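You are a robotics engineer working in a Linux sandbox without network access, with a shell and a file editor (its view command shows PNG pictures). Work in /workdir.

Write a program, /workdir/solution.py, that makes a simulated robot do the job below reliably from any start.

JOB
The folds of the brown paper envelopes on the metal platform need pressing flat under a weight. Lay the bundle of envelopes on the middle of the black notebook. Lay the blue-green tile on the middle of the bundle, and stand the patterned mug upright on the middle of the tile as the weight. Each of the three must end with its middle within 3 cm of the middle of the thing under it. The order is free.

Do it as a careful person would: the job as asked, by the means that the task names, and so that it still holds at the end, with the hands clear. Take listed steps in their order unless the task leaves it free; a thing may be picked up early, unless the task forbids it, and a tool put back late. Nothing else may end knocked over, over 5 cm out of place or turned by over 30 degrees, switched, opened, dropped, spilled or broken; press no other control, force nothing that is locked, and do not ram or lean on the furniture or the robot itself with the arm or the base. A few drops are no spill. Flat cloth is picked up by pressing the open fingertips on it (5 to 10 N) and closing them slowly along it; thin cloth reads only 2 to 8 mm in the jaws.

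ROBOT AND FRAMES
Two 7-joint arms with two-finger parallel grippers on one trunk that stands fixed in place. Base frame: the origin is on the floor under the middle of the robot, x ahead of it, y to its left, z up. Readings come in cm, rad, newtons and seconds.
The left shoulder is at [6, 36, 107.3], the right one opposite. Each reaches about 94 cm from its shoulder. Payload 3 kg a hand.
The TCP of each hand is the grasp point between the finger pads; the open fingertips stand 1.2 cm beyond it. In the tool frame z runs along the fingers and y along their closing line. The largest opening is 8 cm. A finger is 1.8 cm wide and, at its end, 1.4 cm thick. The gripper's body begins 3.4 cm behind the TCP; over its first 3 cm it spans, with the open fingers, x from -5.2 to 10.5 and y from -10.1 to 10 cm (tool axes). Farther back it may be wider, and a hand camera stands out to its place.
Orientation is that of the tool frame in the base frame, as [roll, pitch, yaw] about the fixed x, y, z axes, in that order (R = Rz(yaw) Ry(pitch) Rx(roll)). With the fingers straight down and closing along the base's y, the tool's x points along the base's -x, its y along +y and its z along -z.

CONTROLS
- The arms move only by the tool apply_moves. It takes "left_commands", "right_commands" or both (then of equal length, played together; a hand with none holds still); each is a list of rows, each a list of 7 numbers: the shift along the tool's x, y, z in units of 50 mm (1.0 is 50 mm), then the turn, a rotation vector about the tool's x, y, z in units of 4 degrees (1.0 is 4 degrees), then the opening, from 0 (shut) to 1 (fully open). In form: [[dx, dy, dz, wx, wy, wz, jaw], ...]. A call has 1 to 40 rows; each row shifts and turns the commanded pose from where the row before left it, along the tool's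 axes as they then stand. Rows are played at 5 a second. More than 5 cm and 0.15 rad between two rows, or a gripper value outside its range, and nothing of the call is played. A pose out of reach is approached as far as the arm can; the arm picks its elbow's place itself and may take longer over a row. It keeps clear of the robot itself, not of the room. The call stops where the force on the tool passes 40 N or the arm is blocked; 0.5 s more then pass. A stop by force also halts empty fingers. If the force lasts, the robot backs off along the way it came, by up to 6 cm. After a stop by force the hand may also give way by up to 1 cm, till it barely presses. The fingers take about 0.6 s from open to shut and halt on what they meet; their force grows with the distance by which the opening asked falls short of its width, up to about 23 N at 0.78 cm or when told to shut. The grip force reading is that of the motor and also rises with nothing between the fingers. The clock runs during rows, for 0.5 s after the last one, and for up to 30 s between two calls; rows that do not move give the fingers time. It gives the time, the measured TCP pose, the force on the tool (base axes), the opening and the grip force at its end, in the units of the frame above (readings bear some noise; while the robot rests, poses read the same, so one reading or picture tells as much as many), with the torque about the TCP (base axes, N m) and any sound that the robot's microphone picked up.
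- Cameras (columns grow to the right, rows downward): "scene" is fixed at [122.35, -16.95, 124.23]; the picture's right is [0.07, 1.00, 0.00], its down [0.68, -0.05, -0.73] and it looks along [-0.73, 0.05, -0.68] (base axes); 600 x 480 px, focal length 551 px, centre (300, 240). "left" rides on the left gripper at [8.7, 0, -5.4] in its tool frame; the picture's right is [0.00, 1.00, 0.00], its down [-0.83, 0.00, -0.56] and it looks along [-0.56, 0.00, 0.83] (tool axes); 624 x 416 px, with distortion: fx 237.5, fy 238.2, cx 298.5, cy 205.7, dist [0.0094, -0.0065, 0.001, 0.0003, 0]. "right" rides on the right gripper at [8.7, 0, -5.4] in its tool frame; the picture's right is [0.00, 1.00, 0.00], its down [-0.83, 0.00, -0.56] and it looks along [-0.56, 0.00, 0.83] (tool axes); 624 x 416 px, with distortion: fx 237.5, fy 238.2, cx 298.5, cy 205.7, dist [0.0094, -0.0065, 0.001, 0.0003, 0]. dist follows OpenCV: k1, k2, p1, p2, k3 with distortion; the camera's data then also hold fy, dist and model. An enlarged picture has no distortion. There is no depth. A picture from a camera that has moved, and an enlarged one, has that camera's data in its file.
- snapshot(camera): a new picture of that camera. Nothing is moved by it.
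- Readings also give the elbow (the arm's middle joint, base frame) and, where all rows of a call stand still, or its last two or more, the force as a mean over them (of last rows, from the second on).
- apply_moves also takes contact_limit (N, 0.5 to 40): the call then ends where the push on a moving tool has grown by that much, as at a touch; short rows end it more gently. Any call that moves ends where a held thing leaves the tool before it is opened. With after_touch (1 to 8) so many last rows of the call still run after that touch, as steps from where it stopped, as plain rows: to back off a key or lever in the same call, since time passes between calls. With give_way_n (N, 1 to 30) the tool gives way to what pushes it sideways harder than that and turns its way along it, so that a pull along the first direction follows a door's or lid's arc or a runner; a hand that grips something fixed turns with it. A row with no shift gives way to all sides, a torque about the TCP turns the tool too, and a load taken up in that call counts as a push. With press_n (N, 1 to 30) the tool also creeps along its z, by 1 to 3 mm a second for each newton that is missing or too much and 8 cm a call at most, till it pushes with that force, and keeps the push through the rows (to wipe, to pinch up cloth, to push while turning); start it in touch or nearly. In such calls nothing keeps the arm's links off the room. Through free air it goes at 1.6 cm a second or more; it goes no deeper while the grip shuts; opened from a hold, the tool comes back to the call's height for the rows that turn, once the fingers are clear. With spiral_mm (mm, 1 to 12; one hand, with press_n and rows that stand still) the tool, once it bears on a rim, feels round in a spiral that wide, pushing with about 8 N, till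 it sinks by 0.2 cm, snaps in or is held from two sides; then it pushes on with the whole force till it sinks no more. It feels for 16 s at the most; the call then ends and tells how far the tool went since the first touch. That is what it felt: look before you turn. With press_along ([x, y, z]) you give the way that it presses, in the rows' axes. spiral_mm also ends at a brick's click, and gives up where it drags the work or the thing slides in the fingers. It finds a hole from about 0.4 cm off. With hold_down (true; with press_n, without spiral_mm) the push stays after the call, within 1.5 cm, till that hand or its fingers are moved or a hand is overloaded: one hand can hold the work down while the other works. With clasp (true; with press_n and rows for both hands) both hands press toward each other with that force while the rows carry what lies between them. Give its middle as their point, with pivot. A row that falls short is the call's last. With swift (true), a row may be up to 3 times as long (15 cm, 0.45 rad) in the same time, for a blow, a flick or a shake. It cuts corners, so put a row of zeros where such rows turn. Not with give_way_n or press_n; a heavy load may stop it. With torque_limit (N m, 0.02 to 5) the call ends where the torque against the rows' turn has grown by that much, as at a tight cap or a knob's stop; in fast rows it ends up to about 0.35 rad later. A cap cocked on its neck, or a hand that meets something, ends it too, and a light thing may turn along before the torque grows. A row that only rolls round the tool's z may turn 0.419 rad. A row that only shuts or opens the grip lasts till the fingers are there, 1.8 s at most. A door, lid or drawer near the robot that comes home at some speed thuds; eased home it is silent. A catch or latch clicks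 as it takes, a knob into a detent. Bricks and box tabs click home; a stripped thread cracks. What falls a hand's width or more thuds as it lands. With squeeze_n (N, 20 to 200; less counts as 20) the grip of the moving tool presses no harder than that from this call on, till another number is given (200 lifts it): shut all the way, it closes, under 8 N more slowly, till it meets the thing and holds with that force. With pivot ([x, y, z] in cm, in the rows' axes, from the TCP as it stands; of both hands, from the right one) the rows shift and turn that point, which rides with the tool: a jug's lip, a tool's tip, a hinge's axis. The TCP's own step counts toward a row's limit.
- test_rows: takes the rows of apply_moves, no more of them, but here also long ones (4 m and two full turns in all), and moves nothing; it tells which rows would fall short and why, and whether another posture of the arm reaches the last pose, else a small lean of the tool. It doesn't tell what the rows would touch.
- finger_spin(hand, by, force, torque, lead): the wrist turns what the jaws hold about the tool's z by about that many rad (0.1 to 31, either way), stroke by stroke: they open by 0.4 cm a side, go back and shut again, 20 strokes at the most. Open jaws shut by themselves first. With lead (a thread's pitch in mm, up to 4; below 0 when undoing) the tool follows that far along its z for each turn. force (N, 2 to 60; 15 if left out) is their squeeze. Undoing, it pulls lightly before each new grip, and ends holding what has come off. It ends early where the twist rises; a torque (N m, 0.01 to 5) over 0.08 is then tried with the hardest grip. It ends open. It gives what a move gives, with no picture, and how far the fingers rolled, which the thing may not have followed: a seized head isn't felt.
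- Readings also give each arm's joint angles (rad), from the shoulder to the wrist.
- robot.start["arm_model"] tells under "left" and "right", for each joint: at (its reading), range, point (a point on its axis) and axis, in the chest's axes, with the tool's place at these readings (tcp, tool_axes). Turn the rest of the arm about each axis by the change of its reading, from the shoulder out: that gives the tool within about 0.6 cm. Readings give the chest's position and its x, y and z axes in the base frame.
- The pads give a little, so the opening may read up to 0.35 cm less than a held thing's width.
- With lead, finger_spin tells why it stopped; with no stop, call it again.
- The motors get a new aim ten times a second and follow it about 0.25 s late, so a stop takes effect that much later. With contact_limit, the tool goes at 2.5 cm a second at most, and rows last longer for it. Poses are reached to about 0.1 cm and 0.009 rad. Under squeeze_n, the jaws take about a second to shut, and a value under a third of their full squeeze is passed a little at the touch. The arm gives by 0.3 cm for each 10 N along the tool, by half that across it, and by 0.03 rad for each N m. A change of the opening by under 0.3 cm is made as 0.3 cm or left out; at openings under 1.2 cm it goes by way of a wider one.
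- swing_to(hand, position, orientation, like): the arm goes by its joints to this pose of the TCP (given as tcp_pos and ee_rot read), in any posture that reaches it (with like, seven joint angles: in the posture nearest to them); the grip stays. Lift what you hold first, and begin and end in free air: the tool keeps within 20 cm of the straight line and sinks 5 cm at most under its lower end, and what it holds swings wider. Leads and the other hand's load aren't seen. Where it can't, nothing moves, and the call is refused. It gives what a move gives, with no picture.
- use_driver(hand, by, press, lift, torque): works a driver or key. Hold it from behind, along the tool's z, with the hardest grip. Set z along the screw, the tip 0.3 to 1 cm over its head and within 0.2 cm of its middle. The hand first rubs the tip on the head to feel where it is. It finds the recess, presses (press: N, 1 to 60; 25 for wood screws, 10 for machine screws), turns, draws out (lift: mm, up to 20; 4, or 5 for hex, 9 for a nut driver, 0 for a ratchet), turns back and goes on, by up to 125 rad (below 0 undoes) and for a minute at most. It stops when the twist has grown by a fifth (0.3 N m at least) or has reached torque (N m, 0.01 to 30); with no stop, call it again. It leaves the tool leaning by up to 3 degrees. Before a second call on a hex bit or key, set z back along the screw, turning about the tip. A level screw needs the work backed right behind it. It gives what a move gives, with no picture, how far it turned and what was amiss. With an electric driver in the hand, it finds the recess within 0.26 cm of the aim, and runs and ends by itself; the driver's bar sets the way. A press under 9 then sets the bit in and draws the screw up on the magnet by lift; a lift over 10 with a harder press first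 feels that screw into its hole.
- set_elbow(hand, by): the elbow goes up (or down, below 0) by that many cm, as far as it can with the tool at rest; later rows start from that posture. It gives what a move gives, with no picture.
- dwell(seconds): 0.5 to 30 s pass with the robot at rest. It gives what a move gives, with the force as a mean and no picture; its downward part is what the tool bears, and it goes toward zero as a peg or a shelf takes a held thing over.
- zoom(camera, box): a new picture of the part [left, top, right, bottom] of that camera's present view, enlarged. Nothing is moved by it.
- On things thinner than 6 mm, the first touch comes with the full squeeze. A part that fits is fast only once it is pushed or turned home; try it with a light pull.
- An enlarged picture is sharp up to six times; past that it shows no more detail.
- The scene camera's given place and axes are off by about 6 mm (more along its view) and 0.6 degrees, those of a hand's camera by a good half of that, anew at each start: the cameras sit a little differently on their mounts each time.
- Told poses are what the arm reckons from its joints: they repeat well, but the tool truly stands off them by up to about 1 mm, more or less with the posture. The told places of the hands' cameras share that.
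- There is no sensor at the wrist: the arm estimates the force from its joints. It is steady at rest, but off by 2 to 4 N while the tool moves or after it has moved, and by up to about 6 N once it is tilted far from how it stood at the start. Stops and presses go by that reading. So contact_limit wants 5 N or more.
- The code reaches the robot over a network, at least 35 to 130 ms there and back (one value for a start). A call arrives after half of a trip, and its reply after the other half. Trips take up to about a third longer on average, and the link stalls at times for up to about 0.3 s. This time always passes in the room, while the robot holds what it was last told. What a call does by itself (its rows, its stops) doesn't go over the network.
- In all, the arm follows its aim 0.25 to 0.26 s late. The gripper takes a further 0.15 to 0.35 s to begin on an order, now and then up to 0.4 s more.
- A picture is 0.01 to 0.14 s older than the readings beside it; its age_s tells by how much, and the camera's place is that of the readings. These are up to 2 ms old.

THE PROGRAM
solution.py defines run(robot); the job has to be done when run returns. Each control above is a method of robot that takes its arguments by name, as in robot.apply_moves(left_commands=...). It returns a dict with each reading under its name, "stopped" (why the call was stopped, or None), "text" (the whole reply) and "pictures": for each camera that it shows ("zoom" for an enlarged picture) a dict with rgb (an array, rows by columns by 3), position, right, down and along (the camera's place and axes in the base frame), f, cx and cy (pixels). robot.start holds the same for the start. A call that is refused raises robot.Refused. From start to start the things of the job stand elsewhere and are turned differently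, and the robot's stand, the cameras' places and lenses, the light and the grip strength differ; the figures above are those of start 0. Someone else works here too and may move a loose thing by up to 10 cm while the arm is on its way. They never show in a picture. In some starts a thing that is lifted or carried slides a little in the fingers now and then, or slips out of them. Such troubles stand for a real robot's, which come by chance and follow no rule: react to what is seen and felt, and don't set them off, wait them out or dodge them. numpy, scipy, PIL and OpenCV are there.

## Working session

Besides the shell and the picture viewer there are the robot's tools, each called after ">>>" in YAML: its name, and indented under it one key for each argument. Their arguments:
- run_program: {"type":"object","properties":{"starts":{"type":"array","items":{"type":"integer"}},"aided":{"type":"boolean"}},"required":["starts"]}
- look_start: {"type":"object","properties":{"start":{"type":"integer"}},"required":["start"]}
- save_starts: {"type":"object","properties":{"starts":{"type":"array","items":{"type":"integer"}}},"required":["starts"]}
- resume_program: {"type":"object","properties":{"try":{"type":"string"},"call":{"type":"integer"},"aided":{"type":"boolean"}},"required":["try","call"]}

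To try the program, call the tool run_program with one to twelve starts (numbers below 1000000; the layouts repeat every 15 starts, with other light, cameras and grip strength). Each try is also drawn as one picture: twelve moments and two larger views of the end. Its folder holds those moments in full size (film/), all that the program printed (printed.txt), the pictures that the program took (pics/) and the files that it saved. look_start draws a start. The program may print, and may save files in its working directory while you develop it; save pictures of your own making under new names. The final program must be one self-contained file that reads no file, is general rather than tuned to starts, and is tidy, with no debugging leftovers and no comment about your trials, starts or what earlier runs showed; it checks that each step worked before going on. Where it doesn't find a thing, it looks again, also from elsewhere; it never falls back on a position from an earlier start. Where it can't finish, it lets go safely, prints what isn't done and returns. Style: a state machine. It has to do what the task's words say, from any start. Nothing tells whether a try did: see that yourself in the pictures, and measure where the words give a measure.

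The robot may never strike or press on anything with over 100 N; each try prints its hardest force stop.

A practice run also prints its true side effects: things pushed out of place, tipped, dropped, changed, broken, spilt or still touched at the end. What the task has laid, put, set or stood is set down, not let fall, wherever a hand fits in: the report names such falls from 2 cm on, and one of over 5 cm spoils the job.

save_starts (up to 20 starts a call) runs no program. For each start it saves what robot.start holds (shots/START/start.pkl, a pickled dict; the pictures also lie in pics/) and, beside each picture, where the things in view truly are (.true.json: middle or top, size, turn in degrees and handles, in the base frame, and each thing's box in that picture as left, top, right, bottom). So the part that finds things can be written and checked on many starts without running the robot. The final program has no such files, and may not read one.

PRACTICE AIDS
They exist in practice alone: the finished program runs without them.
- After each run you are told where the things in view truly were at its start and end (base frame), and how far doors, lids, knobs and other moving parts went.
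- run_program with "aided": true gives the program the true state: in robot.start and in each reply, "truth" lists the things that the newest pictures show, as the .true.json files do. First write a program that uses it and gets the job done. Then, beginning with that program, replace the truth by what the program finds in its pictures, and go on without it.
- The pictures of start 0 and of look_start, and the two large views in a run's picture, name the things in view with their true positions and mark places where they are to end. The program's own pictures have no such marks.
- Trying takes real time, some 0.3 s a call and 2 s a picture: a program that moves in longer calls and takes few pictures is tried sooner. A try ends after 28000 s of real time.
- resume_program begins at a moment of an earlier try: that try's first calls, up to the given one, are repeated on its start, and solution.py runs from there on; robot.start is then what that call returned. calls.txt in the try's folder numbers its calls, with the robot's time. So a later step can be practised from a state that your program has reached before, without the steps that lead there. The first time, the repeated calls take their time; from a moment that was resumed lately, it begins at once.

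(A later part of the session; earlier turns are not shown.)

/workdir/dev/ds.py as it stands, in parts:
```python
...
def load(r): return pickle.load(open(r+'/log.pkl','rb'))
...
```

```bash
cd /workdir && cat > dev/calls_map.py <<'EOF'
# list a try's calls beside the place of the camera in each snapshot
import json,glob,sys,numpy as np
for r in sys.argv[1:]:
    pics=[p for p in sorted(glob.glob(r+'/pics/*.json')) if not p.split('/')[-1].startswith('000')]
    calls=[l.split() for l in open(r+'/calls.txt') if l.strip()]
    assert len(pics)==sum(c[3]=='snapshot' for c in calls),(r,len(pics))
    out=[];last=0;it=iter(pics)
    for c in calls:
        n=int(c[0]);t=float(c[1])
        if c[3]=='snapshot':
            p=next(it); pos=json.load(open(p))['position']
            out.append('[%s%.0f]'%(p.split('_')[-1][0].upper(),pos[2]))
        else: out.append('%d(%.1f)'%(n,t-last))
        last=t
    print(r); print(' '.join(out[20:])); print()
EOF
python3 dev/calls_map.py runs/029_start1007 runs/029_start1012 runs/029_start1013 runs/030_start290344 runs/030_start385216 runs/030_start73021 runs/029_start1008 runs/030_start467893
```

```text
runs/029_start1007
21(1.0) 22(5.4) 23(1.4) 24(1.4) 25(1.6) 26(4.7) [L97] [R97] 29(3.5) 30(5.4) [L87] [R91] 33(5.6) 34(4.6) [L80] [R80] 37(2.3) [L70] [R70] 40(1.7) [L66] [R66] 43(1.1) [L66] [R66] 46(1.3) 47(0.8) 48(3.8) 49(0.7) 50(1.4) 51(1.2) 52(1.8) [L65] [R65] 55(2.0) 56(1.3) 57(1.4) 58(1.4) 59(1.4) 60(4.7) [L97] [R97] 63(5.5) 64(1.8) [L91] [R81] 67(2.0) [L91] [R72] 70(1.4) [L91] [R68] 73(1.0) [L91] [R68] 76(1.4) 77(2.7) 78(0.9) 79(2.4) 80(1.4) 81(1.4) 82(1.6) 83(4.5) [L97] [R97] 86(5.3) [L80] [R80] 89(2.2) [L70] [R70] 92(1.5) [L66] [R66] 95(1.1) [L66] [R66] 98(1.3) 99(0.9) 100(3.8) 101(0.8) 102(1.4) 103(1.8) 104(1.7) [L65] [R65] 107(1.7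) 108(1.3) 109(1.4) 110(1.4) 111(1.4) 112(4.6) [L97] [R97] 115(5.2) [L80] [R80] 118(2.4) [L70] [R70] 121(1.6) [L66] [R66] 124(1.0) [L66] [R66] 127(1.3) 128(0.8) 129(3.9) 130(0.7) 131(1.4) 132(1.2) 133(1.8) [L65] [R65] 136(2.4) [L65] [R65] 139(2.3) [L65] [R65] 142(2.3) 143(3.1) 144(1.4) 145(1.4) 146(1.4) 147(1.6) 148(4.6) [L97] [R97] 151(5.6) 152(1.8) [L91] [R81] 155(2.4) [L91] [R71] 158(1.4) [L91] [R67] 161(1.0) [L91] [R67] 164(1.4) 165(0.8) 166(3.0) 167(0.8) 168(2.0) 169(2.3) [L91] [R68] 172(2.8) [L91] [R68] 175(2.9) [L91] [R68] 178(2.7) [L91] [R68] 181(3.0) 182(3.3) 183(1.8) 184(1.4) 185(1.3) 186(1.4) 187(4.6) [L97] [R97] 190(5.3) 191(3.6) [L91] [R81] 194(1.0) [L91] [R80] 197(1.5) [L91] [R76] 200(1.0) [L91] [R76] 203(1.3) 204(0.8) 205(5.9) 206(2.0) [R70] 208(2.6) [R75] [L91] [R75] 212(1.9) [R75] [L91] [R75] 216(1.8) [R75] [L91] [R75] 220(1.9) [R75] 222(3.4) 223(2.0) 224(1.4) 225(1.4) 226(1.0) 227(4.6) [L97] [R97]

runs/029_start1012
21(0.8) 22(4.0) 23(1.2) 24(1.2) 25(1.4) 26(1.5) 27(4.6) [L97] [R97] 30(3.4) 31(5.6) [L87] [R91] 34(5.8) 35(4.4) [L80] [R80] 38(2.3) [L70] [R70] 41(1.5) [L66] [R66] 44(1.7) 45(1.4) 46(1.5) 47(4.5) [L97] [R97] 50(5.0) [L80] [R80] 53(2.5) [L70] [R70] 56(1.5) [L66] [R66] 59(1.1) [L66] [R66] 62(1.2) 63(0.8) 64(3.7) 65(0.8) 66(1.3) 67(1.2) 68(1.7) [L65] [R65] 71(2.3) 72(1.3) 73(1.4) 74(1.3) 75(1.4) 76(4.4) [L97] [R97] 79(5.0) [L80] [R79] 82(2.3) [L72] [R69] 85(1.6) [L68] [R65] 88(1.1) [L68] [R65] 91(1.3) 92(0.7) 93(3.9) 94(0.8) 95(1.3) 96(2.1) 97(2.0) [L65] [R65] 100(2.1) [L65] [R65] 103(2.0) [L65] [R65] 106(2.1) 107(3.1) 108(1.4) 109(1.3) 110(1.4) 111(1.5) 112(4.5) [L97] [R97] 115(5.5) 116(1.7) [L91] [R81] 119(2.2) [L91] [R71] 122(1.4) [L91] [R67] 125(1.0) [L91] [R67] 128(1.4) 129(0.8) 130(3.2) 131(0.7) 132(2.0) 133(2.3) [L91] [R68] 136(2.6) [L91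] [R68] 139(2.7) [L91] [R68] 142(2.6) [L91] [R68] 145(2.7) 146(3.5) 147(1.9) 148(1.2) 149(1.3) 150(1.4) 151(4.5) [L97] [R97] 154(3.7) 155(5.8) [L81] [R91] 158(0.9) [L80] [R91] 161(1.4) [L76] [R91] 164(1.1) [L76] [R91] 167(1.2) 168(0.8) 169(5.9) 170(2.2) [L70] 172(2.6) [L75] [L75] [R91] 176(1.9) [L75] [L75] [R91] 180(1.9) [L75] [L75] [R91] 184(1.9) [L75] [L75] [R91] 188(1.9) [L75] 190(3.3) 191(1.9) 192(1.2) 193(1.3) 194(1.1) 195(6.0) [L97] [R97]

runs/029_start1013
21(0.8) 22(4.7) 23(1.3) 24(1.4) 25(1.6) 26(4.6) [L97] [R97] 29(3.7) 30(5.4) [L87] [R91] 33(5.3) 34(4.5) [L80] [R80] 37(2.4) [L70] [R70] 40(1.5) [L66] [R66] 43(1.2) [L66] [R66] 46(1.4) 47(0.7) 48(3.6) 49(0.8) 50(1.4) 51(1.2) 52(1.8) [L65] [R65] 55(2.3) [L65] [R65] 58(2.4) [L65] [R65] 61(2.5) 62(2.9) 63(1.4) 64(1.4) 65(1.3) 66(1.6) 67(5.2) [L97] [R97] 70(5.7) 71(2.2) [L91] [R81] 74(2.3) [L91] [R71] 77(1.4) [L91] [R67] 80(1.0) [L91] [R67] 83(1.4) 84(0.8) 85(3.3) 86(0.8) 87(2.0) 88(2.5) [L91] [R68] 91(1.7) 92(2.0) 93(1.4) 94(1.4) 95(1.4) 96(4.6) [L97] [R97] 99(5.6) 100(2.1) [L91] [R81] 103(2.3) [L91] [R71] 106(1.5) [L91] [R67] 109(1.1) [L91] [R67] 112(1.4) 113(0.8) 114(3.3) 115(0.7) 116(1.8) 117(2.4) [L91] [R68] 120(2.6) [L91] [R68] 123(2.6) [L91] [R68] 126(2.6) [L91] [R68] 129(2.6) 130(3.0) 131(1.8) 132(1.2) 133(1.4) 134(1.6) 135(4.6) [L97] [R97] 138(4.0) 139(5.8) [L81] [R91] 142(1.0) [L80] [R91] 145(1.5) [L76] [R91] 148(1.0) [L76] [R91] 151(1.3) 152(0.7) 153(6.0) 154(2.4) [L70] 156(2.6) [L75] [L75] [R91] 160(1.9) [L75] [L75] [R91] 164(1.9) [L75] [L75] [R91] 168(2.0) [L75] [L75] [R91] 172(2.0) [L75] 174(3.2) 175(2.0) 176(1.2) 177(1.3) 178(1.0) 179(5.8) [L97] [R97]

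runs/030_start290344
21(0.8) 22(5.4) 23(1.4) 24(1.4) 25(1.6) 26(4.8) [L97] [R97] 29(3.7) 30(5.7) [L87] [R91] 33(5.7) 34(4.5) [L80] [R80] 37(2.3) [L70] [R70] 40(1.5) [L66] [R66] 43(1.1) [L66] [R66] 46(1.3) 47(0.8) 48(3.9) 49(0.8) 50(1.4) 51(1.2) 52(1.7) [L65] [R65] 55(2.3) [L65] [R65] 58(2.3) [L65] [R65] 61(2.3) 62(2.7) 63(1.4) 64(1.2) 65(1.4) 66(1.6) 67(4.6) [L97] [R97] 70(5.9) 71(2.0) [L91] [R81] 74(2.2) [L91] [R71] 77(1.4) [L91] [R67] 80(1.1) [L91] [R67] 83(1.3) 84(0.8) 85(3.2) 86(0.8) 87(1.8) 88(2.4) [L91] [R68] 91(2.8) [L91] [R68] 94(2.8) [L91] [R67] 97(2.8) [L91] [R68] 100(1.7) 101(1.8) 102(1.2) 103(1.4) 104(1.4) 105(4.8) [L97] [R97] 108(6.6) 109(2.2) [L91] [R81] 112(1.9) [L91] [R73] 115(1.4) [L91] [R69] 118(1.1) [L91] [R69] 121(1.4) 122(0.8) 123(3.0) 124(0.8) 125(1.8) 126(2.4) [L91] [R67] 129(2.4) 130(2.2) 131(1.3) 132(1.8) 133(1.2) 134(1.4) 135(1.6) 136(4.8) [L97] [R97] 139(4.0) 140(5.8) [L81] [R91] 143(1.0) [L80] [R91] 146(1.4) [L76] [R91] 149(1.0) [L76] [R91] 152(1.3) 153(0.8) 154(6.0) 155(2.1) [L70] 157(2.6) [L75] [L75] [R91] 161(1.9) [L75] [L75] [R91] 165(1.9) [L75] [L75] [R91] 169(1.9) [L75] 171(3.4) 172(2.0) 173(1.2) 174(1.3) 175(1.0) 176(5.8) [L97] [R97]

runs/030_start385216
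21(0.8) 22(5.3) 23(1.1) 24(1.4) 25(1.6) 26(4.7) [L97] [R97] 29(3.8) 30(5.1) [L87] [R91] 33(5.4) 34(5.1) 35(3.1) [L91] [R81] 38(1.9) [L91] [R72] 41(1.3) [L91] [R68] 44(0.9) [L91] [R68] 47(1.3) 48(2.7) 49(1.0) 50(2.3) 51(1.2) 52(1.3) 53(1.6) 54(4.7) [L97] [R97] 57(4.8) [L80] [R80] 60(2.4) [L70] [R70] 63(1.5) [L66] [R66] 66(1.1) [L66] [R66] 69(1.2) 70(0.8) 71(3.7) 72(0.8) 73(1.5) 74(1.1) 75(1.8) [L65] [R65] 78(2.1) [L65] [R65] 81(2.1) [L65] [R65] 84(2.1) [L65] [R65] 87(2.1) 88(3.8) 89(1.4) 90(1.3) 91(1.4) 92(1.5) 93(5.0) [L97] [R97] 96(5.7) 97(2.2) [L91] [R81] 100(2.2) [L91] [R71] 103(1.4) [L91] [R67] 106(1.1) [L91] [R67] 109(1.2) 110(0.8) 111(2.9) 112(0.8) 113(1.9) 114(2.4) [L91] [R68] 117(2.6) [L91] [R68] 120(1.8) 121(2.0) 122(1.1) 123(1.4) 124(1.5) 125(4.7) [L97] [R97] 128(5.8) 129(1.8) [L91] [R81] 132(2.3) [L90] [R71] 135(1.4) [L90] [R67] 138(1.0) [L90] [R67] 141(1.4) 142(0.7) 143(3.1) 144(0.8) 145(2.1) 146(2.4) [L90] [R68] 149(2.4) [L90] [R68] 152(2.4) [L90] [R68] 155(2.4) [L90] [R68] 158(2.4) 159(3.2) 160(1.8) 161(1.1) 162(1.4) 163(1.4) 164(4.7) [L97] [R97] 167(5.7) 168(3.6) [L91] [R81] 171(1.0) [L91] [R80] 174(1.4) [L91] [R76] 177(1.0) [L91] [R76] 180(1.2) 181(0.7) 182(6.0) 183(2.7) [R70] 185(2.8) [R75] [L91] [R75] 189(2.2) [R77] [L91] [R77] 193(1.6) [R77] [L91] [R77] 197(1.8) [R77] [L91] [R77] 201(1.7) [R77] [L91] [R77] 205(0.8) [R77] [L91] [R77] 209(1.7) [R77] 211(4.1) 212(1.9) 213(1.4) 214(1.3) 215(0.8) 216(4.7) [L97] [R97] 219(3.7) 220(5.5) [L91] [R91] 223(5.9)

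runs/030_start73021
21(0.7) 22(3.6) 23(1.2) 24(1.2) 25(1.4) 26(1.6) 27(4.5) [L97] [R97] 30(4.0) 31(5.4) [L87] [R91] 34(5.3) 35(4.9) 36(3.5) [L91] [R81] 39(1.9) [L91] [R72] 42(1.4) [L91] [R68] 45(1.5) 46(1.4) 47(1.2) 48(4.6) [L97] [R97] 51(5.0) [L80] [R80] 54(2.3) [L70] [R70] 57(1.5) [L66] [R66] 60(1.1) [L66] [R66] 63(1.3) 64(0.8) 65(3.8) 66(0.7) 67(1.4) 68(2.1) 69(1.8) [L65] [R65] 72(2.1) [L65] [R65] 75(2.1) [L65] [R65] 78(2.1) [L65] [R65] 81(2.2) [L65] [R65] 84(2.1) 85(2.9) 86(1.5) 87(1.4) 88(1.6) 89(1.7) 90(5.0) [L97] [R97] 93(5.7) 94(2.2) [L91] [R81] 97(2.2) [L91] [R71] 100(1.5) [L91] [R67] 103(1.0) [L91] [R67] 106(1.2) 107(0.8) 108(3.2) 109(0.8) 110(2.0) 111(2.8) 112(1.9) 113(1.2) 114(1.4) 115(1.4) 116(4.6) [L97] [R97] 119(5.5) 120(2.2) [L91] [R80] 123(2.3) [L91] [R69] 126(1.4) [L91] [R66] 129(1.1) [L91] [R65] 132(1.4) 133(0.8) 134(3.2) 135(0.8) 136(2.0) 137(2.4) [L91] [R66] 140(2.6) [L91] [R66] 143(2.7) [L91] [R66] 146(2.7) [L91] [R66] 149(2.1) 150(2.0) 151(1.2) 152(1.3) 153(1.5) 154(4.9) [L97] [R97] 157(6.1) 158(2.1) [L91] [R80] 161(2.3) [L91] [R71] 164(1.4) [L91] [R67] 167(1.1) [L91] [R67] 170(1.4) 171(0.8) 172(3.0) 173(0.8) 174(2.0) 175(2.1) [L91] [R66] 178(2.3) 179(1.9) 180(1.2) 181(1.3) 182(1.4) 183(4.6) [L97] [R97] 186(6.5) 187(2.2) [L91] [R81] 190(2.0) [L91] [R73] 193(1.5) [L91] [R69] 196(1.1) [L91] [R69] 199(1.5) 200(0.8) 201(3.3) 202(0.8) 203(1.9) 204(2.2) [L91] [R67] 207(2.6) 208(3.1) 209(2.0) 210(1.2) 211(1.3) 212(1.4) 213(4.7) [L97] [R97] 216(5.3) 217(3.6) [L91] [R81] 220(0.9) [L91] [R80] 223(1.4) [L91] [R76] 226(1.0) [L91] [R76] 229(1.3) 230(0.8) 231(6.0) 232(2.7) [R70] 234(3.3) [R75] [L91] [R75] 238(2.0) [R75] [L91] [R75] 242(1.9) [R75] [L91] [R75] 246(1.9) [R75] 248(3.5) 249(2.0) 250(1.2) 251(1.3) 252(1.0) 253(4.6) [L97] [R97]

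runs/029_start1008
21(1.0) 22(4.3) 23(1.2) 24(1.5) 25(1.7) 26(4.8) [L97] [R97] 29(3.5) 30(5.4) [L87] [R91] 33(5.6) 34(4.6) [L80] [R80] 37(2.3) [L70] [R70] 40(1.5) [L66] [R66] 43(1.2) [L66] [R66] 46(1.3) 47(0.9) 48(3.8) 49(0.8) 50(1.4) 51(2.0) 52(0.9) 53(1.6) 54(1.4) 55(1.4) 56(1.6) 57(4.4) [L97] [R97] 60(5.4) [L78] [R79] 63(2.4) [L68] [R68] 66(1.5) [L64] [R64] 69(1.2) [L64] [R64] 72(1.3) 73(0.8) 74(4.1) 75(0.9) 76(1.4) 77(1.3) 78(1.8) [L64] [R63] 81(2.3) [L64] [R63] 84(2.3) [L64] [R63] 87(2.9) 88(3.0) 89(1.4) 90(1.4) 91(1.5) 92(1.6) 93(4.6) [L97] [R97] 96(5.5) 97(2.4) [L91] [R79] 100(2.2) [L91] [R69] 103(1.5) [L91] [R65] 106(1.1) [L91] [R65] 109(1.3) 110(0.8) 111(3.1) 112(0.8) 113(2.0) 114(2.4) [L91] [R66] 117(2.6) [L91] [R66] 120(2.6) [L91] [R66] 123(2.6) [L91] [R66] 126(2.6) [L91] [R66] 129(2.8) 130(3.3) 131(1.8) 132(1.4) 133(1.4) 134(1.4) 135(4.8) [L97] [R97] 138(3.7) 139(6.0) [L81] [R91] 142(1.0) [L80] [R91] 145(1.5) [L76] [R91] 148(1.2) [L76] [R91] 151(1.3) 152(1.0) 153(6.0) 154(2.0) [L70] 156(2.6) [L75] [L75] [R91] 160(1.3) [L76] [L76] [R91] 164(1.9) [L76] [L76] [R91] 168(1.9) [L76] [L76] [R91] 172(1.9) [L76] [L76] [R91] 176(1.9) [L76] 178(3.7) 179(2.0) 180(1.2) 181(1.4) 182(0.8) 183(6.0) [L97] [R97] 186(3.7) 187(5.4) [L90] [R91] 190(5.7)

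runs/030_start467893
21(1.0) 22(4.8) 23(1.3) 24(1.4) 25(1.7) 26(4.9) [L97] [R97] 29(3.8) 30(5.7) [L87] [R91] 33(5.8) 34(4.8) [L80] [R80] 37(2.4) [L70] [R70] 40(1.6) [L66] [R66] 43(1.5) 44(1.5) 45(1.5) 46(4.5) [L97] [R97] 49(5.0) [L80] [R80] 52(2.4) [L70] [R70] 55(1.7) [L66] [R66] 58(1.1) [L66] [R66] 61(1.4) 62(0.8) 63(3.7) 64(0.8) 65(1.5) 66(1.2) 67(1.9) [L65] [R65] 70(2.1) [L65] [R65] 73(2.2) [L65] [R65] 76(2.2) [L65] [R65] 79(2.2) 80(3.6) 81(1.4) 82(1.5) 83(1.4) 84(1.6) 85(4.3) [L97] [R97] 88(6.0) 89(2.4) [L91] [R81] 92(2.3) [L91] [R71] 95(1.5) [L91] [R67] 98(1.1) [L91] [R67] 101(1.5) 102(0.9) 103(3.2) 104(0.8) 105(2.1) 106(2.6) 107(2.0) 108(1.2) 109(1.5) 110(1.4) 111(5.0) [L97] [R97] 114(5.9) 115(2.2) [L91] [R79] 118(2.3) [L91] [R70] 121(1.5) [L91] [R65] 124(1.1) [L91] [R66] 127(1.5) 128(0.9) 129(3.3) 130(0.8) 131(2.2) 132(2.5) [L91] [R66] 135(2.8) [L91] [R66] 138(2.9) [L91] [R66] 141(3.0) [L91] [R66] 144(2.9) [L91] [R66] 147(2.9) 148(2.0) 149(1.5) 150(2.0) 151(1.5) 152(1.4) 153(1.4) 154(5.0) [L97] [R97] 157(5.6) 158(3.7) [L91] [R81] 161(1.0) [L91] [R80] 164(1.5) [L91] [R76] 167(1.1) [L91] [R76] 170(1.2) 171(0.9) 172(6.0) 173(2.2) [R70] 175(2.6) [R75] [L91] [R75] 179(1.8) [R75] [L91] [R75] 183(1.4) [R76] [L91] [R76] 187(1.7) [R76] [L91] [R76] 191(1.8) [R76] [L91] [R76] 195(1.7) [R76] 197(3.4) 198(2.0) 199(1.3) 200(1.4) 201(0.8) 202(5.0) [L97] [R97] 205(3.8) 206(5.5) [L91] [R91] 209(5.6)
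```

```bash
cd /workdir && md5sum dev/final_v1.py && cat > solution.py <<'EOF'
def run(robot):
    s = robot.start
    print("stopped:", s.get("stopped"))
    for hand in ("left", "right"):
        print(hand, s[hand + "_tcp_pos"], s[hand + "_ft_force"], s[hand + "_gripper_width"])
    print(s["text"][-500:])
EOF
echo written
```

```text
2cc76a77e7dc2ac81af9bca073c93c95  dev/final_v1.py
written
```

>>> resume_program:
  try: "029_start1007"
  call: 55

```text
start 1007: the program ran to its end; ended at 77 s after 0 calls; force stops 0; side effects: envelope bundle is still touched; picture: runs/034_start1007/film.png
truly, at the start (base frame, cm): bundle of envelopes middle [61.1, -15.5, 57.5], turned 45.0 degrees; notebook middle [50.1, 4.9, 57.5], turned 45.0 degrees; glazed tile middle [70.8, -27.2, 57.2], turned 45.0 degrees; patterned mug middle [39.8, 19.8, 62.1], turned 127.0 degrees
truly, at the end (base frame, cm): bundle of envelopes middle [59.3, -12.0, 60.2], turned 41.0 degrees; notebook middle [50.1, 4.9, 57.5], turned 45.0 degrees; glazed tile middle [70.8, -27.2, 57.2], turned 45.0 degrees; patterned mug middle [39.8, 19.8, 62.1], turned 127.0 degrees; hop-up platform middle [55.1, -5.0, 28.4], turned -59.0 degrees
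stopped: stopped in row 6 (right hand): the held thing left the tool; the commanded pose is now the measured one
left [63.89, -0.68, 60.99] [1.1, 3.3, -0.1] 2.98
right [54.61, -23.12, 60.79] [-1.5, -1.3, 0.7] 2.98
er_width: 2.98
right_gripper_force: 0.5
right_joint angles: [0.075, 0.956, 0.161, 2.135, 0.201, 0.033, -1.552]
right_elbow: [36.3, -32.38, 118.9]
left joints allow a turn about the tool's z of: [2.967, -3.665]
right joints allow a turn about the tool's z of: [4.363, -3.142]
chest position: [-0.0, 0.06, 107.29]
chest axes: [[1.0, 0.0001, 0.0001], [-0.0001, 1.0, -0.0006], [-0.0001, 0.0006, 1.0]]
stopped in row 6 (right hand): the held thing left the tool; the commanded pose is now the measured one
```

>>> resume_program:
  try: "029_start1012"
  call: 71

```text
start 1012: the program ran to its end; ended at 93 s after 0 calls; force stops 0; side effects: envelope bundle is still touched; picture: runs/035_start1012/film.png
truly, at the start (base frame, cm): bundle of envelopes middle [57.7, -9.3, 57.5], turned 45.0 degrees; notebook middle [46.6, 8.5, 57.5], turned 45.0 degrees; glazed tile middle [66.9, -20.3, 57.2], turned 45.0 degrees; patterned mug middle [27.5, 19.0, 62.1], turned 127.0 degrees
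truly, at the end (base frame, cm): bundle of envelopes middle [51.7, -8.5, 60.1], turned 45.0 degrees; notebook middle [46.6, 8.5, 57.5], turned 45.0 degrees; glazed tile middle [66.9, -20.3, 57.2], turned 45.0 degrees; patterned mug middle [27.5, 19.0, 62.1], turned 127.0 degrees; hop-up platform middle [51.6, -1.4, 28.4], turned -59.0 degrees
stopped: stopped in row 6 (left hand): the held thing left the tool; the commanded pose is now the measured one
left [55.58, 2.97, 60.85] [0.6, 1.8, -1.7] 2.98
right [47.75, -19.98, 60.9] [-0.7, -2.6, -0.9] 2.99
0.03]
right_gripper_width: 2.99
right_gripper_force: 0.9
right_joint angles: [0.14, 0.925, 0.202, 2.304, 0.26, -0.11, -1.567]
right_elbow: [35.59, -30.19, 119.91]
left joints allow a turn about the tool's z of: [3.316, -3.84]
right joints allow a turn about the tool's z of: [4.538, -3.316]
chest position: [0.01, -0.0, 107.3]
chest axes: [[1.0, 0.0, 0.0], [0.0, 1.0, -0.0001], [0.0, 0.0001, 1.0]]
stopped in row 6 (left hand): the held thing left the tool; the commanded pose is now the measured one
```

>>> resume_program:
  try: "029_start1013"
  call: 91

```text
start 1013: the program ran to its end; ended at 121 s after 0 calls; force stops 0; side effects: glazed tile was let fall 2 cm into its place; picture: runs/036_start1013/film.png
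truly, at the start (base frame, cm): bundle of envelopes middle [61.0, -7.2, 57.5], turned 45.0 degrees; notebook middle [43.2, 2.2, 57.5], turned -142.0 degrees; glazed tile middle [73.3, -23.7, 57.2], turned 45.0 degrees; patterned mug middle [38.0, 25.2, 62.1], turned 127.0 degrees
truly, at the end (base frame, cm): bundle of envelopes middle [42.9, 2.6, 58.8], turned 17.0 degrees; notebook middle [43.2, 2.2, 57.5], turned -142.0 degrees; glazed tile middle [69.4, -20.1, 57.2], turned 43.0 degrees; patterned mug middle [38.0, 25.2, 62.1], turned 127.0 degrees; hop-up platform middle [51.6, -1.4, 28.4], turned -59.0 degrees
stopped: stopped in row 6 (right hand): the held thing left the tool; the commanded pose is now the measured one
left [54.12, 43.94, 87.81] [0.4, 1.2, 1.5] 7.94
right [69.9, -20.81, 62.17] [-0.4, 1.4, 0.9] 6.29
ft_force: [-0.4, 1.4, 0.9]
right_wrist_torque: [-0.22, -0.05, 0.32]
right_gripper_width: 6.29
right_gripper_force: 0.0
right_joint angles: [0.496, 1.166, -0.271, 1.522, 0.517, 0.522, -0.798]
right_elbow: [35.3, -22.6, 112.39]
right joints allow a turn about the tool's z of: [3.142, -3.665]
chest position: [0.0, 0.0, 107.32]
chest axes: [[1.0, -0.0001, 0.0], [0.0001, 1.0, 0.0], [0.0, 0.0, 1.0]]
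stopped in row 6 (right hand): the held thing left the tool; the commanded pose is now the measured one
```

>>> resume_program:
  try: "030_start290344"
  call: 100

```text
start 290344: the program ran to its end; ended at 131 s after 0 calls; force stops 0; side effects: none; picture: runs/037_start290344/film.png
truly, at the start (base frame, cm): bundle of envelopes middle [60.2, -8.2, 57.5], turned 45.0 degrees; notebook middle [43.9, 4.2, 57.5], turned -134.0 degrees; glazed tile middle [69.3, -25.6, 57.2], turned 45.0 degrees; patterned mug middle [31.9, 19.2, 62.1], turned 127.0 degrees
truly, at the end (base frame, cm): bundle of envelopes middle [43.5, 4.4, 58.8], turned 35.0 degrees; notebook middle [43.9, 4.2, 57.5], turned -134.0 degrees; glazed tile middle [47.7, -0.4, 59.7], turned 36.0 degrees; patterned mug middle [31.9, 19.2, 62.1], turned 127.0 degrees; hop-up platform middle [51.6, -1.4, 28.4], turned -60.0 degrees
stopped: stopped in row 5 (right hand): the held thing left the tool; the commanded pose is now the measured one
left [53.95, 44.04, 87.93] [-2.6, 0.1, 2.2] 7.99
right [46.94, 0.28, 62.16] [0.0, -1.2, -0.9] 6.27
_force: [0.0, -1.2, -0.9]
right_wrist_torque: [0.36, 0.04, -0.19]
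right_gripper_width: 6.27
right_gripper_force: 0.1
right_joint angles: [0.965, 0.972, -0.162, 1.97, 0.576, 0.243, -0.33]
right_elbow: [24.59, -11.5, 118.41]
right joints allow a turn about the tool's z of: [2.793, -4.538]
chest position: [0.01, -0.01, 107.29]
chest axes: [[1.0, 0.0, 0.0], [0.0, 1.0, 0.0001], [0.0, -0.0001, 1.0]]
stopped in row 5 (right hand): the held thing left the tool; the commanded pose is now the measured one
```

>>> resume_program:
  try: "030_start385216"
  call: 120

```text
start 385216: the program ran to its end; ended at 154 s after 0 calls; force stops 0; side effects: glazed tile was let fall 4 cm into its place; picture: runs/038_start385216/film.png
truly, at the start (base frame, cm): bundle of envelopes middle [56.9, -7.6, 57.5], turned 45.0 degrees; notebook middle [46.6, 8.5, 57.5], turned 45.0 degrees; glazed tile middle [74.0, -24.7, 57.2], turned 45.0 degrees; patterned mug middle [35.9, 24.0, 62.1], turned 127.0 degrees
truly, at the end (base frame, cm): bundle of envelopes middle [46.4, 8.3, 58.8], turned 25.0 degrees; notebook middle [46.6, 8.5, 57.5], turned 45.0 degrees; glazed tile middle [66.7, -16.2, 57.2], turned 40.0 degrees; patterned mug middle [35.9, 24.0, 62.1], turned 127.0 degrees; hop-up platform middle [51.6, -1.4, 28.4], turned -59.0 degrees
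stopped: stopped in row 6 (right hand): the held thing left the tool; the commanded pose is now the measured one
left [53.92, 44.05, 87.59] [1.0, 0.7, -0.3] 8.0
right [65.2, -14.37, 62.31] [-1.2, -1.3, -2.6] 6.26
t_force: [-1.2, -1.3, -2.6]
right_wrist_torque: [0.12, -0.09, 0.1]
right_gripper_width: 6.26
right_gripper_force: 0.0
right_joint angles: [0.649, 1.115, -0.283, 1.642, 0.583, 0.466, -0.682]
right_elbow: [32.8, -18.61, 114.09]
right joints allow a turn about the tool's z of: [2.967, -3.84]
chest position: [0.01, 0.01, 107.3]
chest axes: [[1.0, 0.0, -0.0001], [0.0, 1.0, 0.0], [0.0001, 0.0, 1.0]]
stopped in row 6 (right hand): the held thing left the tool; the commanded pose is now the measured one
```

>>> resume_program:
  try: "030_start73021"
  call: 149

```text
start 73021: the program ran to its end; ended at 191 s after 0 calls; force stops 0; side effects: glazed tile was let fall 2 cm into its place; picture: runs/039_start73021/film.png
truly, at the start (base frame, cm): bundle of envelopes middle [56.9, -7.6, 57.5], turned 45.0 degrees; notebook middle [46.6, 8.5, 57.5], turned 45.0 degrees; glazed tile middle [74.0, -24.7, 57.2], turned 45.0 degrees; patterned mug middle [35.9, 24.0, 62.1], turned 127.0 degrees
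truly, at the end (base frame, cm): bundle of envelopes middle [46.5, 8.6, 58.8], turned 24.0 degrees; notebook middle [46.6, 8.5, 57.5], turned 45.0 degrees; glazed tile middle [54.0, -0.7, 58.3], turned 36.0 degrees; patterned mug middle [35.9, 24.0, 62.1], turned 127.0 degrees; hop-up platform middle [51.6, -1.4, 28.4], turned -59.0 degrees
stopped: stopped in row 7 (right hand): the held thing left the tool; the commanded pose is now the measured one
left [53.99, 44.03, 87.81] [-0.6, 0.2, 0.6] 7.97
right [53.02, 0.13, 62.37] [1.8, 0.8, -0.1] 6.3
ft_force: [1.8, 0.8, -0.1]
right_wrist_torque: [-0.05, 0.1, 0.2]
right_gripper_width: 6.3
right_gripper_force: 0.0
right_joint angles: [0.908, 1.037, -0.148, 1.861, 0.799, 0.117, -0.567]
right_elbow: [26.29, -12.1, 116.4]
right joints allow a turn about the tool's z of: [2.793, -4.538]
chest position: [-0.01, -0.02, 107.31]
chest axes: [[1.0, -0.0001, 0.0], [0.0001, 1.0, 0.0], [0.0, 0.0, 1.0]]
stopped in row 7 (right hand): the held thing left the tool; the commanded pose is now the measured one
```

>>> resume_program:
  try: "030_start467893"
  call: 106

```text
start 467893: the program ran to its end; ended at 149 s after 0 calls; force stops 0; side effects: none; picture: runs/040_start467893/film.png
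truly, at the start (base frame, cm): bundle of envelopes middle [58.0, -11.1, 57.5], turned 45.0 degrees; notebook middle [45.3, 16.9, 57.5], turned -60.0 degrees; glazed tile middle [67.0, -23.5, 57.2], turned 45.0 degrees; patterned mug middle [25.8, 23.2, 62.1], turned 127.0 degrees
truly, at the end (base frame, cm): bundle of envelopes middle [45.2, 16.9, 58.8], turned 49.0 degrees; notebook middle [45.3, 16.9, 57.5], turned -60.0 degrees; glazed tile middle [67.0, -23.5, 57.2], turned 45.0 degrees; patterned mug middle [25.8, 23.2, 62.1], turned 127.0 degrees; hop-up platform middle [48.1, 2.1, 28.4], turned -60.0 degrees
stopped: stopped in row 9 (right hand): the held thing left the tool; the commanded pose is now the measured one
left [53.81, 44.04, 87.8] [-1.0, -1.2, -1.7] 8.0
right [67.1, -23.6, 62.28] [1.3, 0.5, -1.0] 6.26
ht_ft_force: [1.3, 0.5, -1.0]
right_wrist_torque: [-0.08, 0.19, -0.27]
right_gripper_width: 6.26
right_gripper_force: 0.1
right_joint angles: [0.405, 1.079, -0.183, 1.686, 0.412, 0.414, -0.852]
right_elbow: [35.7, -24.88, 115.09]
right joints allow a turn about the tool's z of: [3.316, -3.665]
chest position: [0.01, -0.01, 107.31]
chest axes: [[1.0, 0.0, 0.0], [0.0, 1.0, 0.0], [0.0, 0.0, 1.0]]
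stopped in row 9 (right hand): the held thing left the tool; the commanded pose is now the measured one
```

>>> resume_program:
  try: "029_start1008"
  call: 52

```text
start 1008: the program ran to its end; ended at 75 s after 0 calls; force stops 0; side effects: none; picture: runs/041_start1008/film.png
truly, at the start (base frame, cm): bundle of envelopes middle [62.6, -5.4, 57.5], turned 45.0 degrees; notebook middle [49.4, 9.9, 57.5], turned 57.0 degrees; glazed tile middle [75.2, -21.9, 57.2], turned 45.0 degrees; patterned mug middle [31.1, 23.7, 62.1], turned 127.0 degrees
truly, at the end (base frame, cm): bundle of envelopes middle [62.7, -5.6, 57.6], turned 43.0 degrees; notebook middle [49.4, 9.9, 57.5], turned 57.0 degrees; glazed tile middle [75.2, -21.9, 57.2], turned 45.0 degrees; patterned mug middle [31.1, 23.7, 62.1], turned 127.0 degrees; hop-up platform middle [55.1, 2.1, 28.4], turned -60.0 degrees
stopped: stopped in row 2 (left hand): the held thing left the tool; the commanded pose is now the measured one
left [66.88, 5.92, 58.25] [-0.4, 0.2, -0.4] 3.0
right [58.36, -17.09, 58.14] [-1.6, 1.2, -1.4] 2.97
0.0]
right_gripper_width: 2.97
right_gripper_force: 0.1
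right_joint angles: [0.201, 1.082, 0.124, 1.897, 0.091, 0.14, -1.388]
right_elbow: [36.9, -28.71, 114.91]
left joints allow a turn about the tool's z of: [2.967, -3.665]
right joints allow a turn about the tool's z of: [4.189, -3.142]
chest position: [0.02, -0.0, 107.3]
chest axes: [[1.0, 0.0, -0.0001], [0.0, 1.0, 0.0], [0.0001, 0.0, 1.0]]
stopped in row 2 (left hand): the held thing left the tool; the commanded pose is now the measured one
```

```bash
cd /workdir && cp dev/final_v1.py solution.py && md5sum solution.py && cat dev/build_final.sh dev/build_debug.sh dev/build_inject.sh && cat dev/z_debug.py && cat dev/y_inject.py
```

```text
2cc76a77e7dc2ac81af9bca073c93c95  solution.py
cd /workdir/dev; python - <<'P'
parts=[open(f).read().strip('\n') for f in ('a_geom.py','b_eyes.py','c_arms.py','d_plan.py','e_job.py')]
open('/workdir/solution.py','w').write('\n\n\n'.join(parts)+'\n')
P
python -m py_compile /workdir/solution.py; rm -rf /workdir/__pycache__
cd /workdir/dev; cat a_geom.py b_eyes.py c_arms.py d_plan.py e_job.py z_debug.py > ../solution.py; python -c "import ast;ast.parse(open('/workdir/solution.py').read())"
cd /workdir/dev; (cat a_geom.py b_eyes.py c_arms.py d_plan.py e_job.py; echo "INJECT,COUNT,RANGE,DROP=$1"; cat y_inject.py z_debug.py) > ../solution.py; python -c "import ast;ast.parse(open('/workdir/solution.py').read())"


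import pickle, time
np.set_printoptions(precision=2, suppress=True, linewidth=200)
LOG=[]; PICS={}; DEBUG={}
import builtins
def dprint(*a):
    with open('trace.txt','a') as f: builtins.print(*a,file=f)
STATE=['']
def desc(T): return '(%.1f %.1f %.1f y%.0f t%.0f)'%(*T[:3,3],np.degrees(yaw_of(T)),np.degrees(np.arccos(min(1,abs(T[2,2])))))
TRUTH={}
TRUE_NAME = {'notebook':NOTEBOOK, 'bundle of envelopes':BUNDLE, 'glazed tile':TILE, 'patterned mug':MUG}
def picture(self,c):
    r=self.robot.snapshot(camera=c); PICS[c]=r['pictures'][c]
    tr=r.get('truth',[])
    for t in (tr['things'] if isinstance(tr,dict) else tr):
        if t['name'] in TRUE_NAME: TRUTH[TRUE_NAME[t['name']]]=t
    return PICS[c]
Arms.picture=picture
def err(k,T):
    if k not in TRUTH: return ''
    t=TRUTH[k]; c=carry_points(T,(1.95*(k==MUG),0,SIZE[k][2]/2)); d=c-t['centre']
    dy=np.degrees(wrap(yaw_of(T)-np.radians(t['yaw'])+(np.pi/2 if k==NOTEBOOK else 0),2*np.pi if k==MUG else np.pi))
    dt=np.degrees(np.arccos(min(1,T[2,2])))-t['tilt']
    return '{OFF %.1f %.1f %.1f y%.0f t%.0f}'%(*d,dy,dt) if np.linalg.norm(d)>0.7 or abs(dy)>(12 if k==MUG else 4) or abs(dt)>4 else ''
_sag=mug_sag
def mug_sag(*a):
    r=_sag(*a); dprint('    sag',r,err(MUG,shifted(a[1],-r*UP))); return r
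_sm=Eyes.search_mug
def search_mug(self,view,before):
    r=_sm(self,view,before); DEBUG.setdefault('rim',[]).append((r[0],r[1],view.distance(r[1]))); return r
Eyes.search_mug=search_mug
_look=Eyes.look
def look(self,closely=(),roughly=(),slack=0.0):
    names=[k for k in STACK if k in (*closely,*roughly)]
    pre=dict(things=dict(self.things),votes=dict(self.votes),platform=self.platform,mount=dict(self.mount),references=self.references)
    DEBUG.clear(); TRUTH.clear(); seen=_look(self,closely,roughly,slack)
    LOG.append(dict(pics=dict(PICS),names=names,closely=closely,roughly=roughly,slack=slack,truth=dict(TRUTH),pre=pre,things=dict(self.things),state=STATE[0],readings={k:v for k,v in self.arms.readings.items() if k not in('pictures','truth')}))
    s='    look%d '%(len(LOG)-1)+' '.join((k[0]+(desc(self.things[k]) if k not in pre['things'] or np.abs(pre['things'][k]-self.things[k]).max()>1e-3 else '=') if k in seen else k[0]+'?')+(err(k,self.things[k]) if k in self.things else '') for k in names)
    if 'rim' in DEBUG: s+=' rim '+' '.join('%.2f@%d'%(a[0],a[2]) for a in DEBUG['rim'])
    if MUG in closely and self.votes:
        v=sum(self.votes.values()); s+=' handle %.1f/%.1f'%(v.max(),v[np.abs(wrap(BEARINGS-BEARINGS[v.argmax()]))>0.5].max())
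    dprint(s)
    return seen
Eyes.look=look
def traced(name):
    f=getattr(Job,name)
    def g(self):
        STATE[0]=name; t0=time.process_time()
        n=f(self)
        s='[%s] t=%.0f cpu=%.1f -> %s'%(name,self.arms.readings['t'],time.process_time()-t0,getattr(n,'__name__',None))
        if name in('find_platform','feel_platform') and self.eyes.platform is not None: s+=' %s z=%.2f'%(desc(self.eyes.platform),self.eyes.platform[2,3])
        if name=='calibrate': s+=str(self.eyes.mount)
        if name=='choose' and self.plan and n==self.approach:
            p=self.plan; s+=' %s %s %s goal%s score %.1f '%(p.name,p.hands,'carry' if p.carry_z else 'SLIDE',desc(p.goal),p.score)+' '.join(desc(p.start@t) for t in p.grip.holding.values())
        dprint(s)
        return n
    g.__name__=name
    setattr(Job,name,g)
for n in 'calibrate find_platform survey find_handle feel_platform choose approach grip carry set_down release slide withdraw'.split(): traced(n)
_follow=Arms.follow
def follow(self,paths,**o):
    ok=_follow(self,paths,**o); r=self.readings
    extra=[l for l in r['text'].split('\n') if not l.startswith(('left_','right_','left joints','right joints','chest','t:','stop'))]
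    if STATE[0] in('grip','carry','set_down','slide','feel_platform') or not ok or extra:
        dprint('     ',' | '.join('%s %s F%s w%.2f'%(h[0],r[h+'_tcp_pos'],r[h+'_ft_force'],r[h+'_gripper_width']) for h in paths),('sq %.1f span %.2f'%(self.squeeze(),self.span()) if len(paths)==2 else ''),(r['stopped'] or '')[:110].replace('the force on the tool changed by as much as was asked','TOUCH').split('; the comm')[0],'NOTE '+str(extra) if extra else '')
    return ok
Arms.follow=follow
_go=Arms.go
def go(self,t,*a,**o):
    ok=_go(self,t,*a,**o)
    if not ok and not self.readings['stopped']: dprint('      SHORT',self.shortfall(t),{h:(desc(x),desc(self.tool(h)),self.readings[h+'_joint angles']) for h,x in t.items()})
    return ok
Arms.go=go
def run(robot):
    try: Job(robot).run()
    finally: pickle.dump(LOG,open('log.pkl','wb'))

RNG=np.random.default_rng(); INJ=dict(left=COUNT,on=False)
_choose=Job.choose; _set_down=Job.set_down
def choose(self):
    n=_choose(self); p=self.plan; INJ['on']=False
    if n==self.approach and p.name==INJECT and p.carry_z and INJ['left'] and apart(p.goal,self.eyes.things[self.below(p.name)])<2:
        u=unit((p.start-p.goal)[:3,3]*[1,1,0]); d=RNG.uniform(*RANGE); a=RNG.normal(0,0.25)
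        p.goal=shifted(p.goal,d*pose(yaw=a)[:3,:3]@u); INJ['on']=True; dprint('INJECT',d,desc(p.goal))
    return n
def set_down(self):
    if INJ['on'] and self.holding():
        INJ['left']-=1; INJ['on']=False
        if DROP: self.eyes.expect(self.plan.name,self.under_load()); return self.release
    return _set_down(self)
Job.choose=choose; Job.set_down=set_down
```

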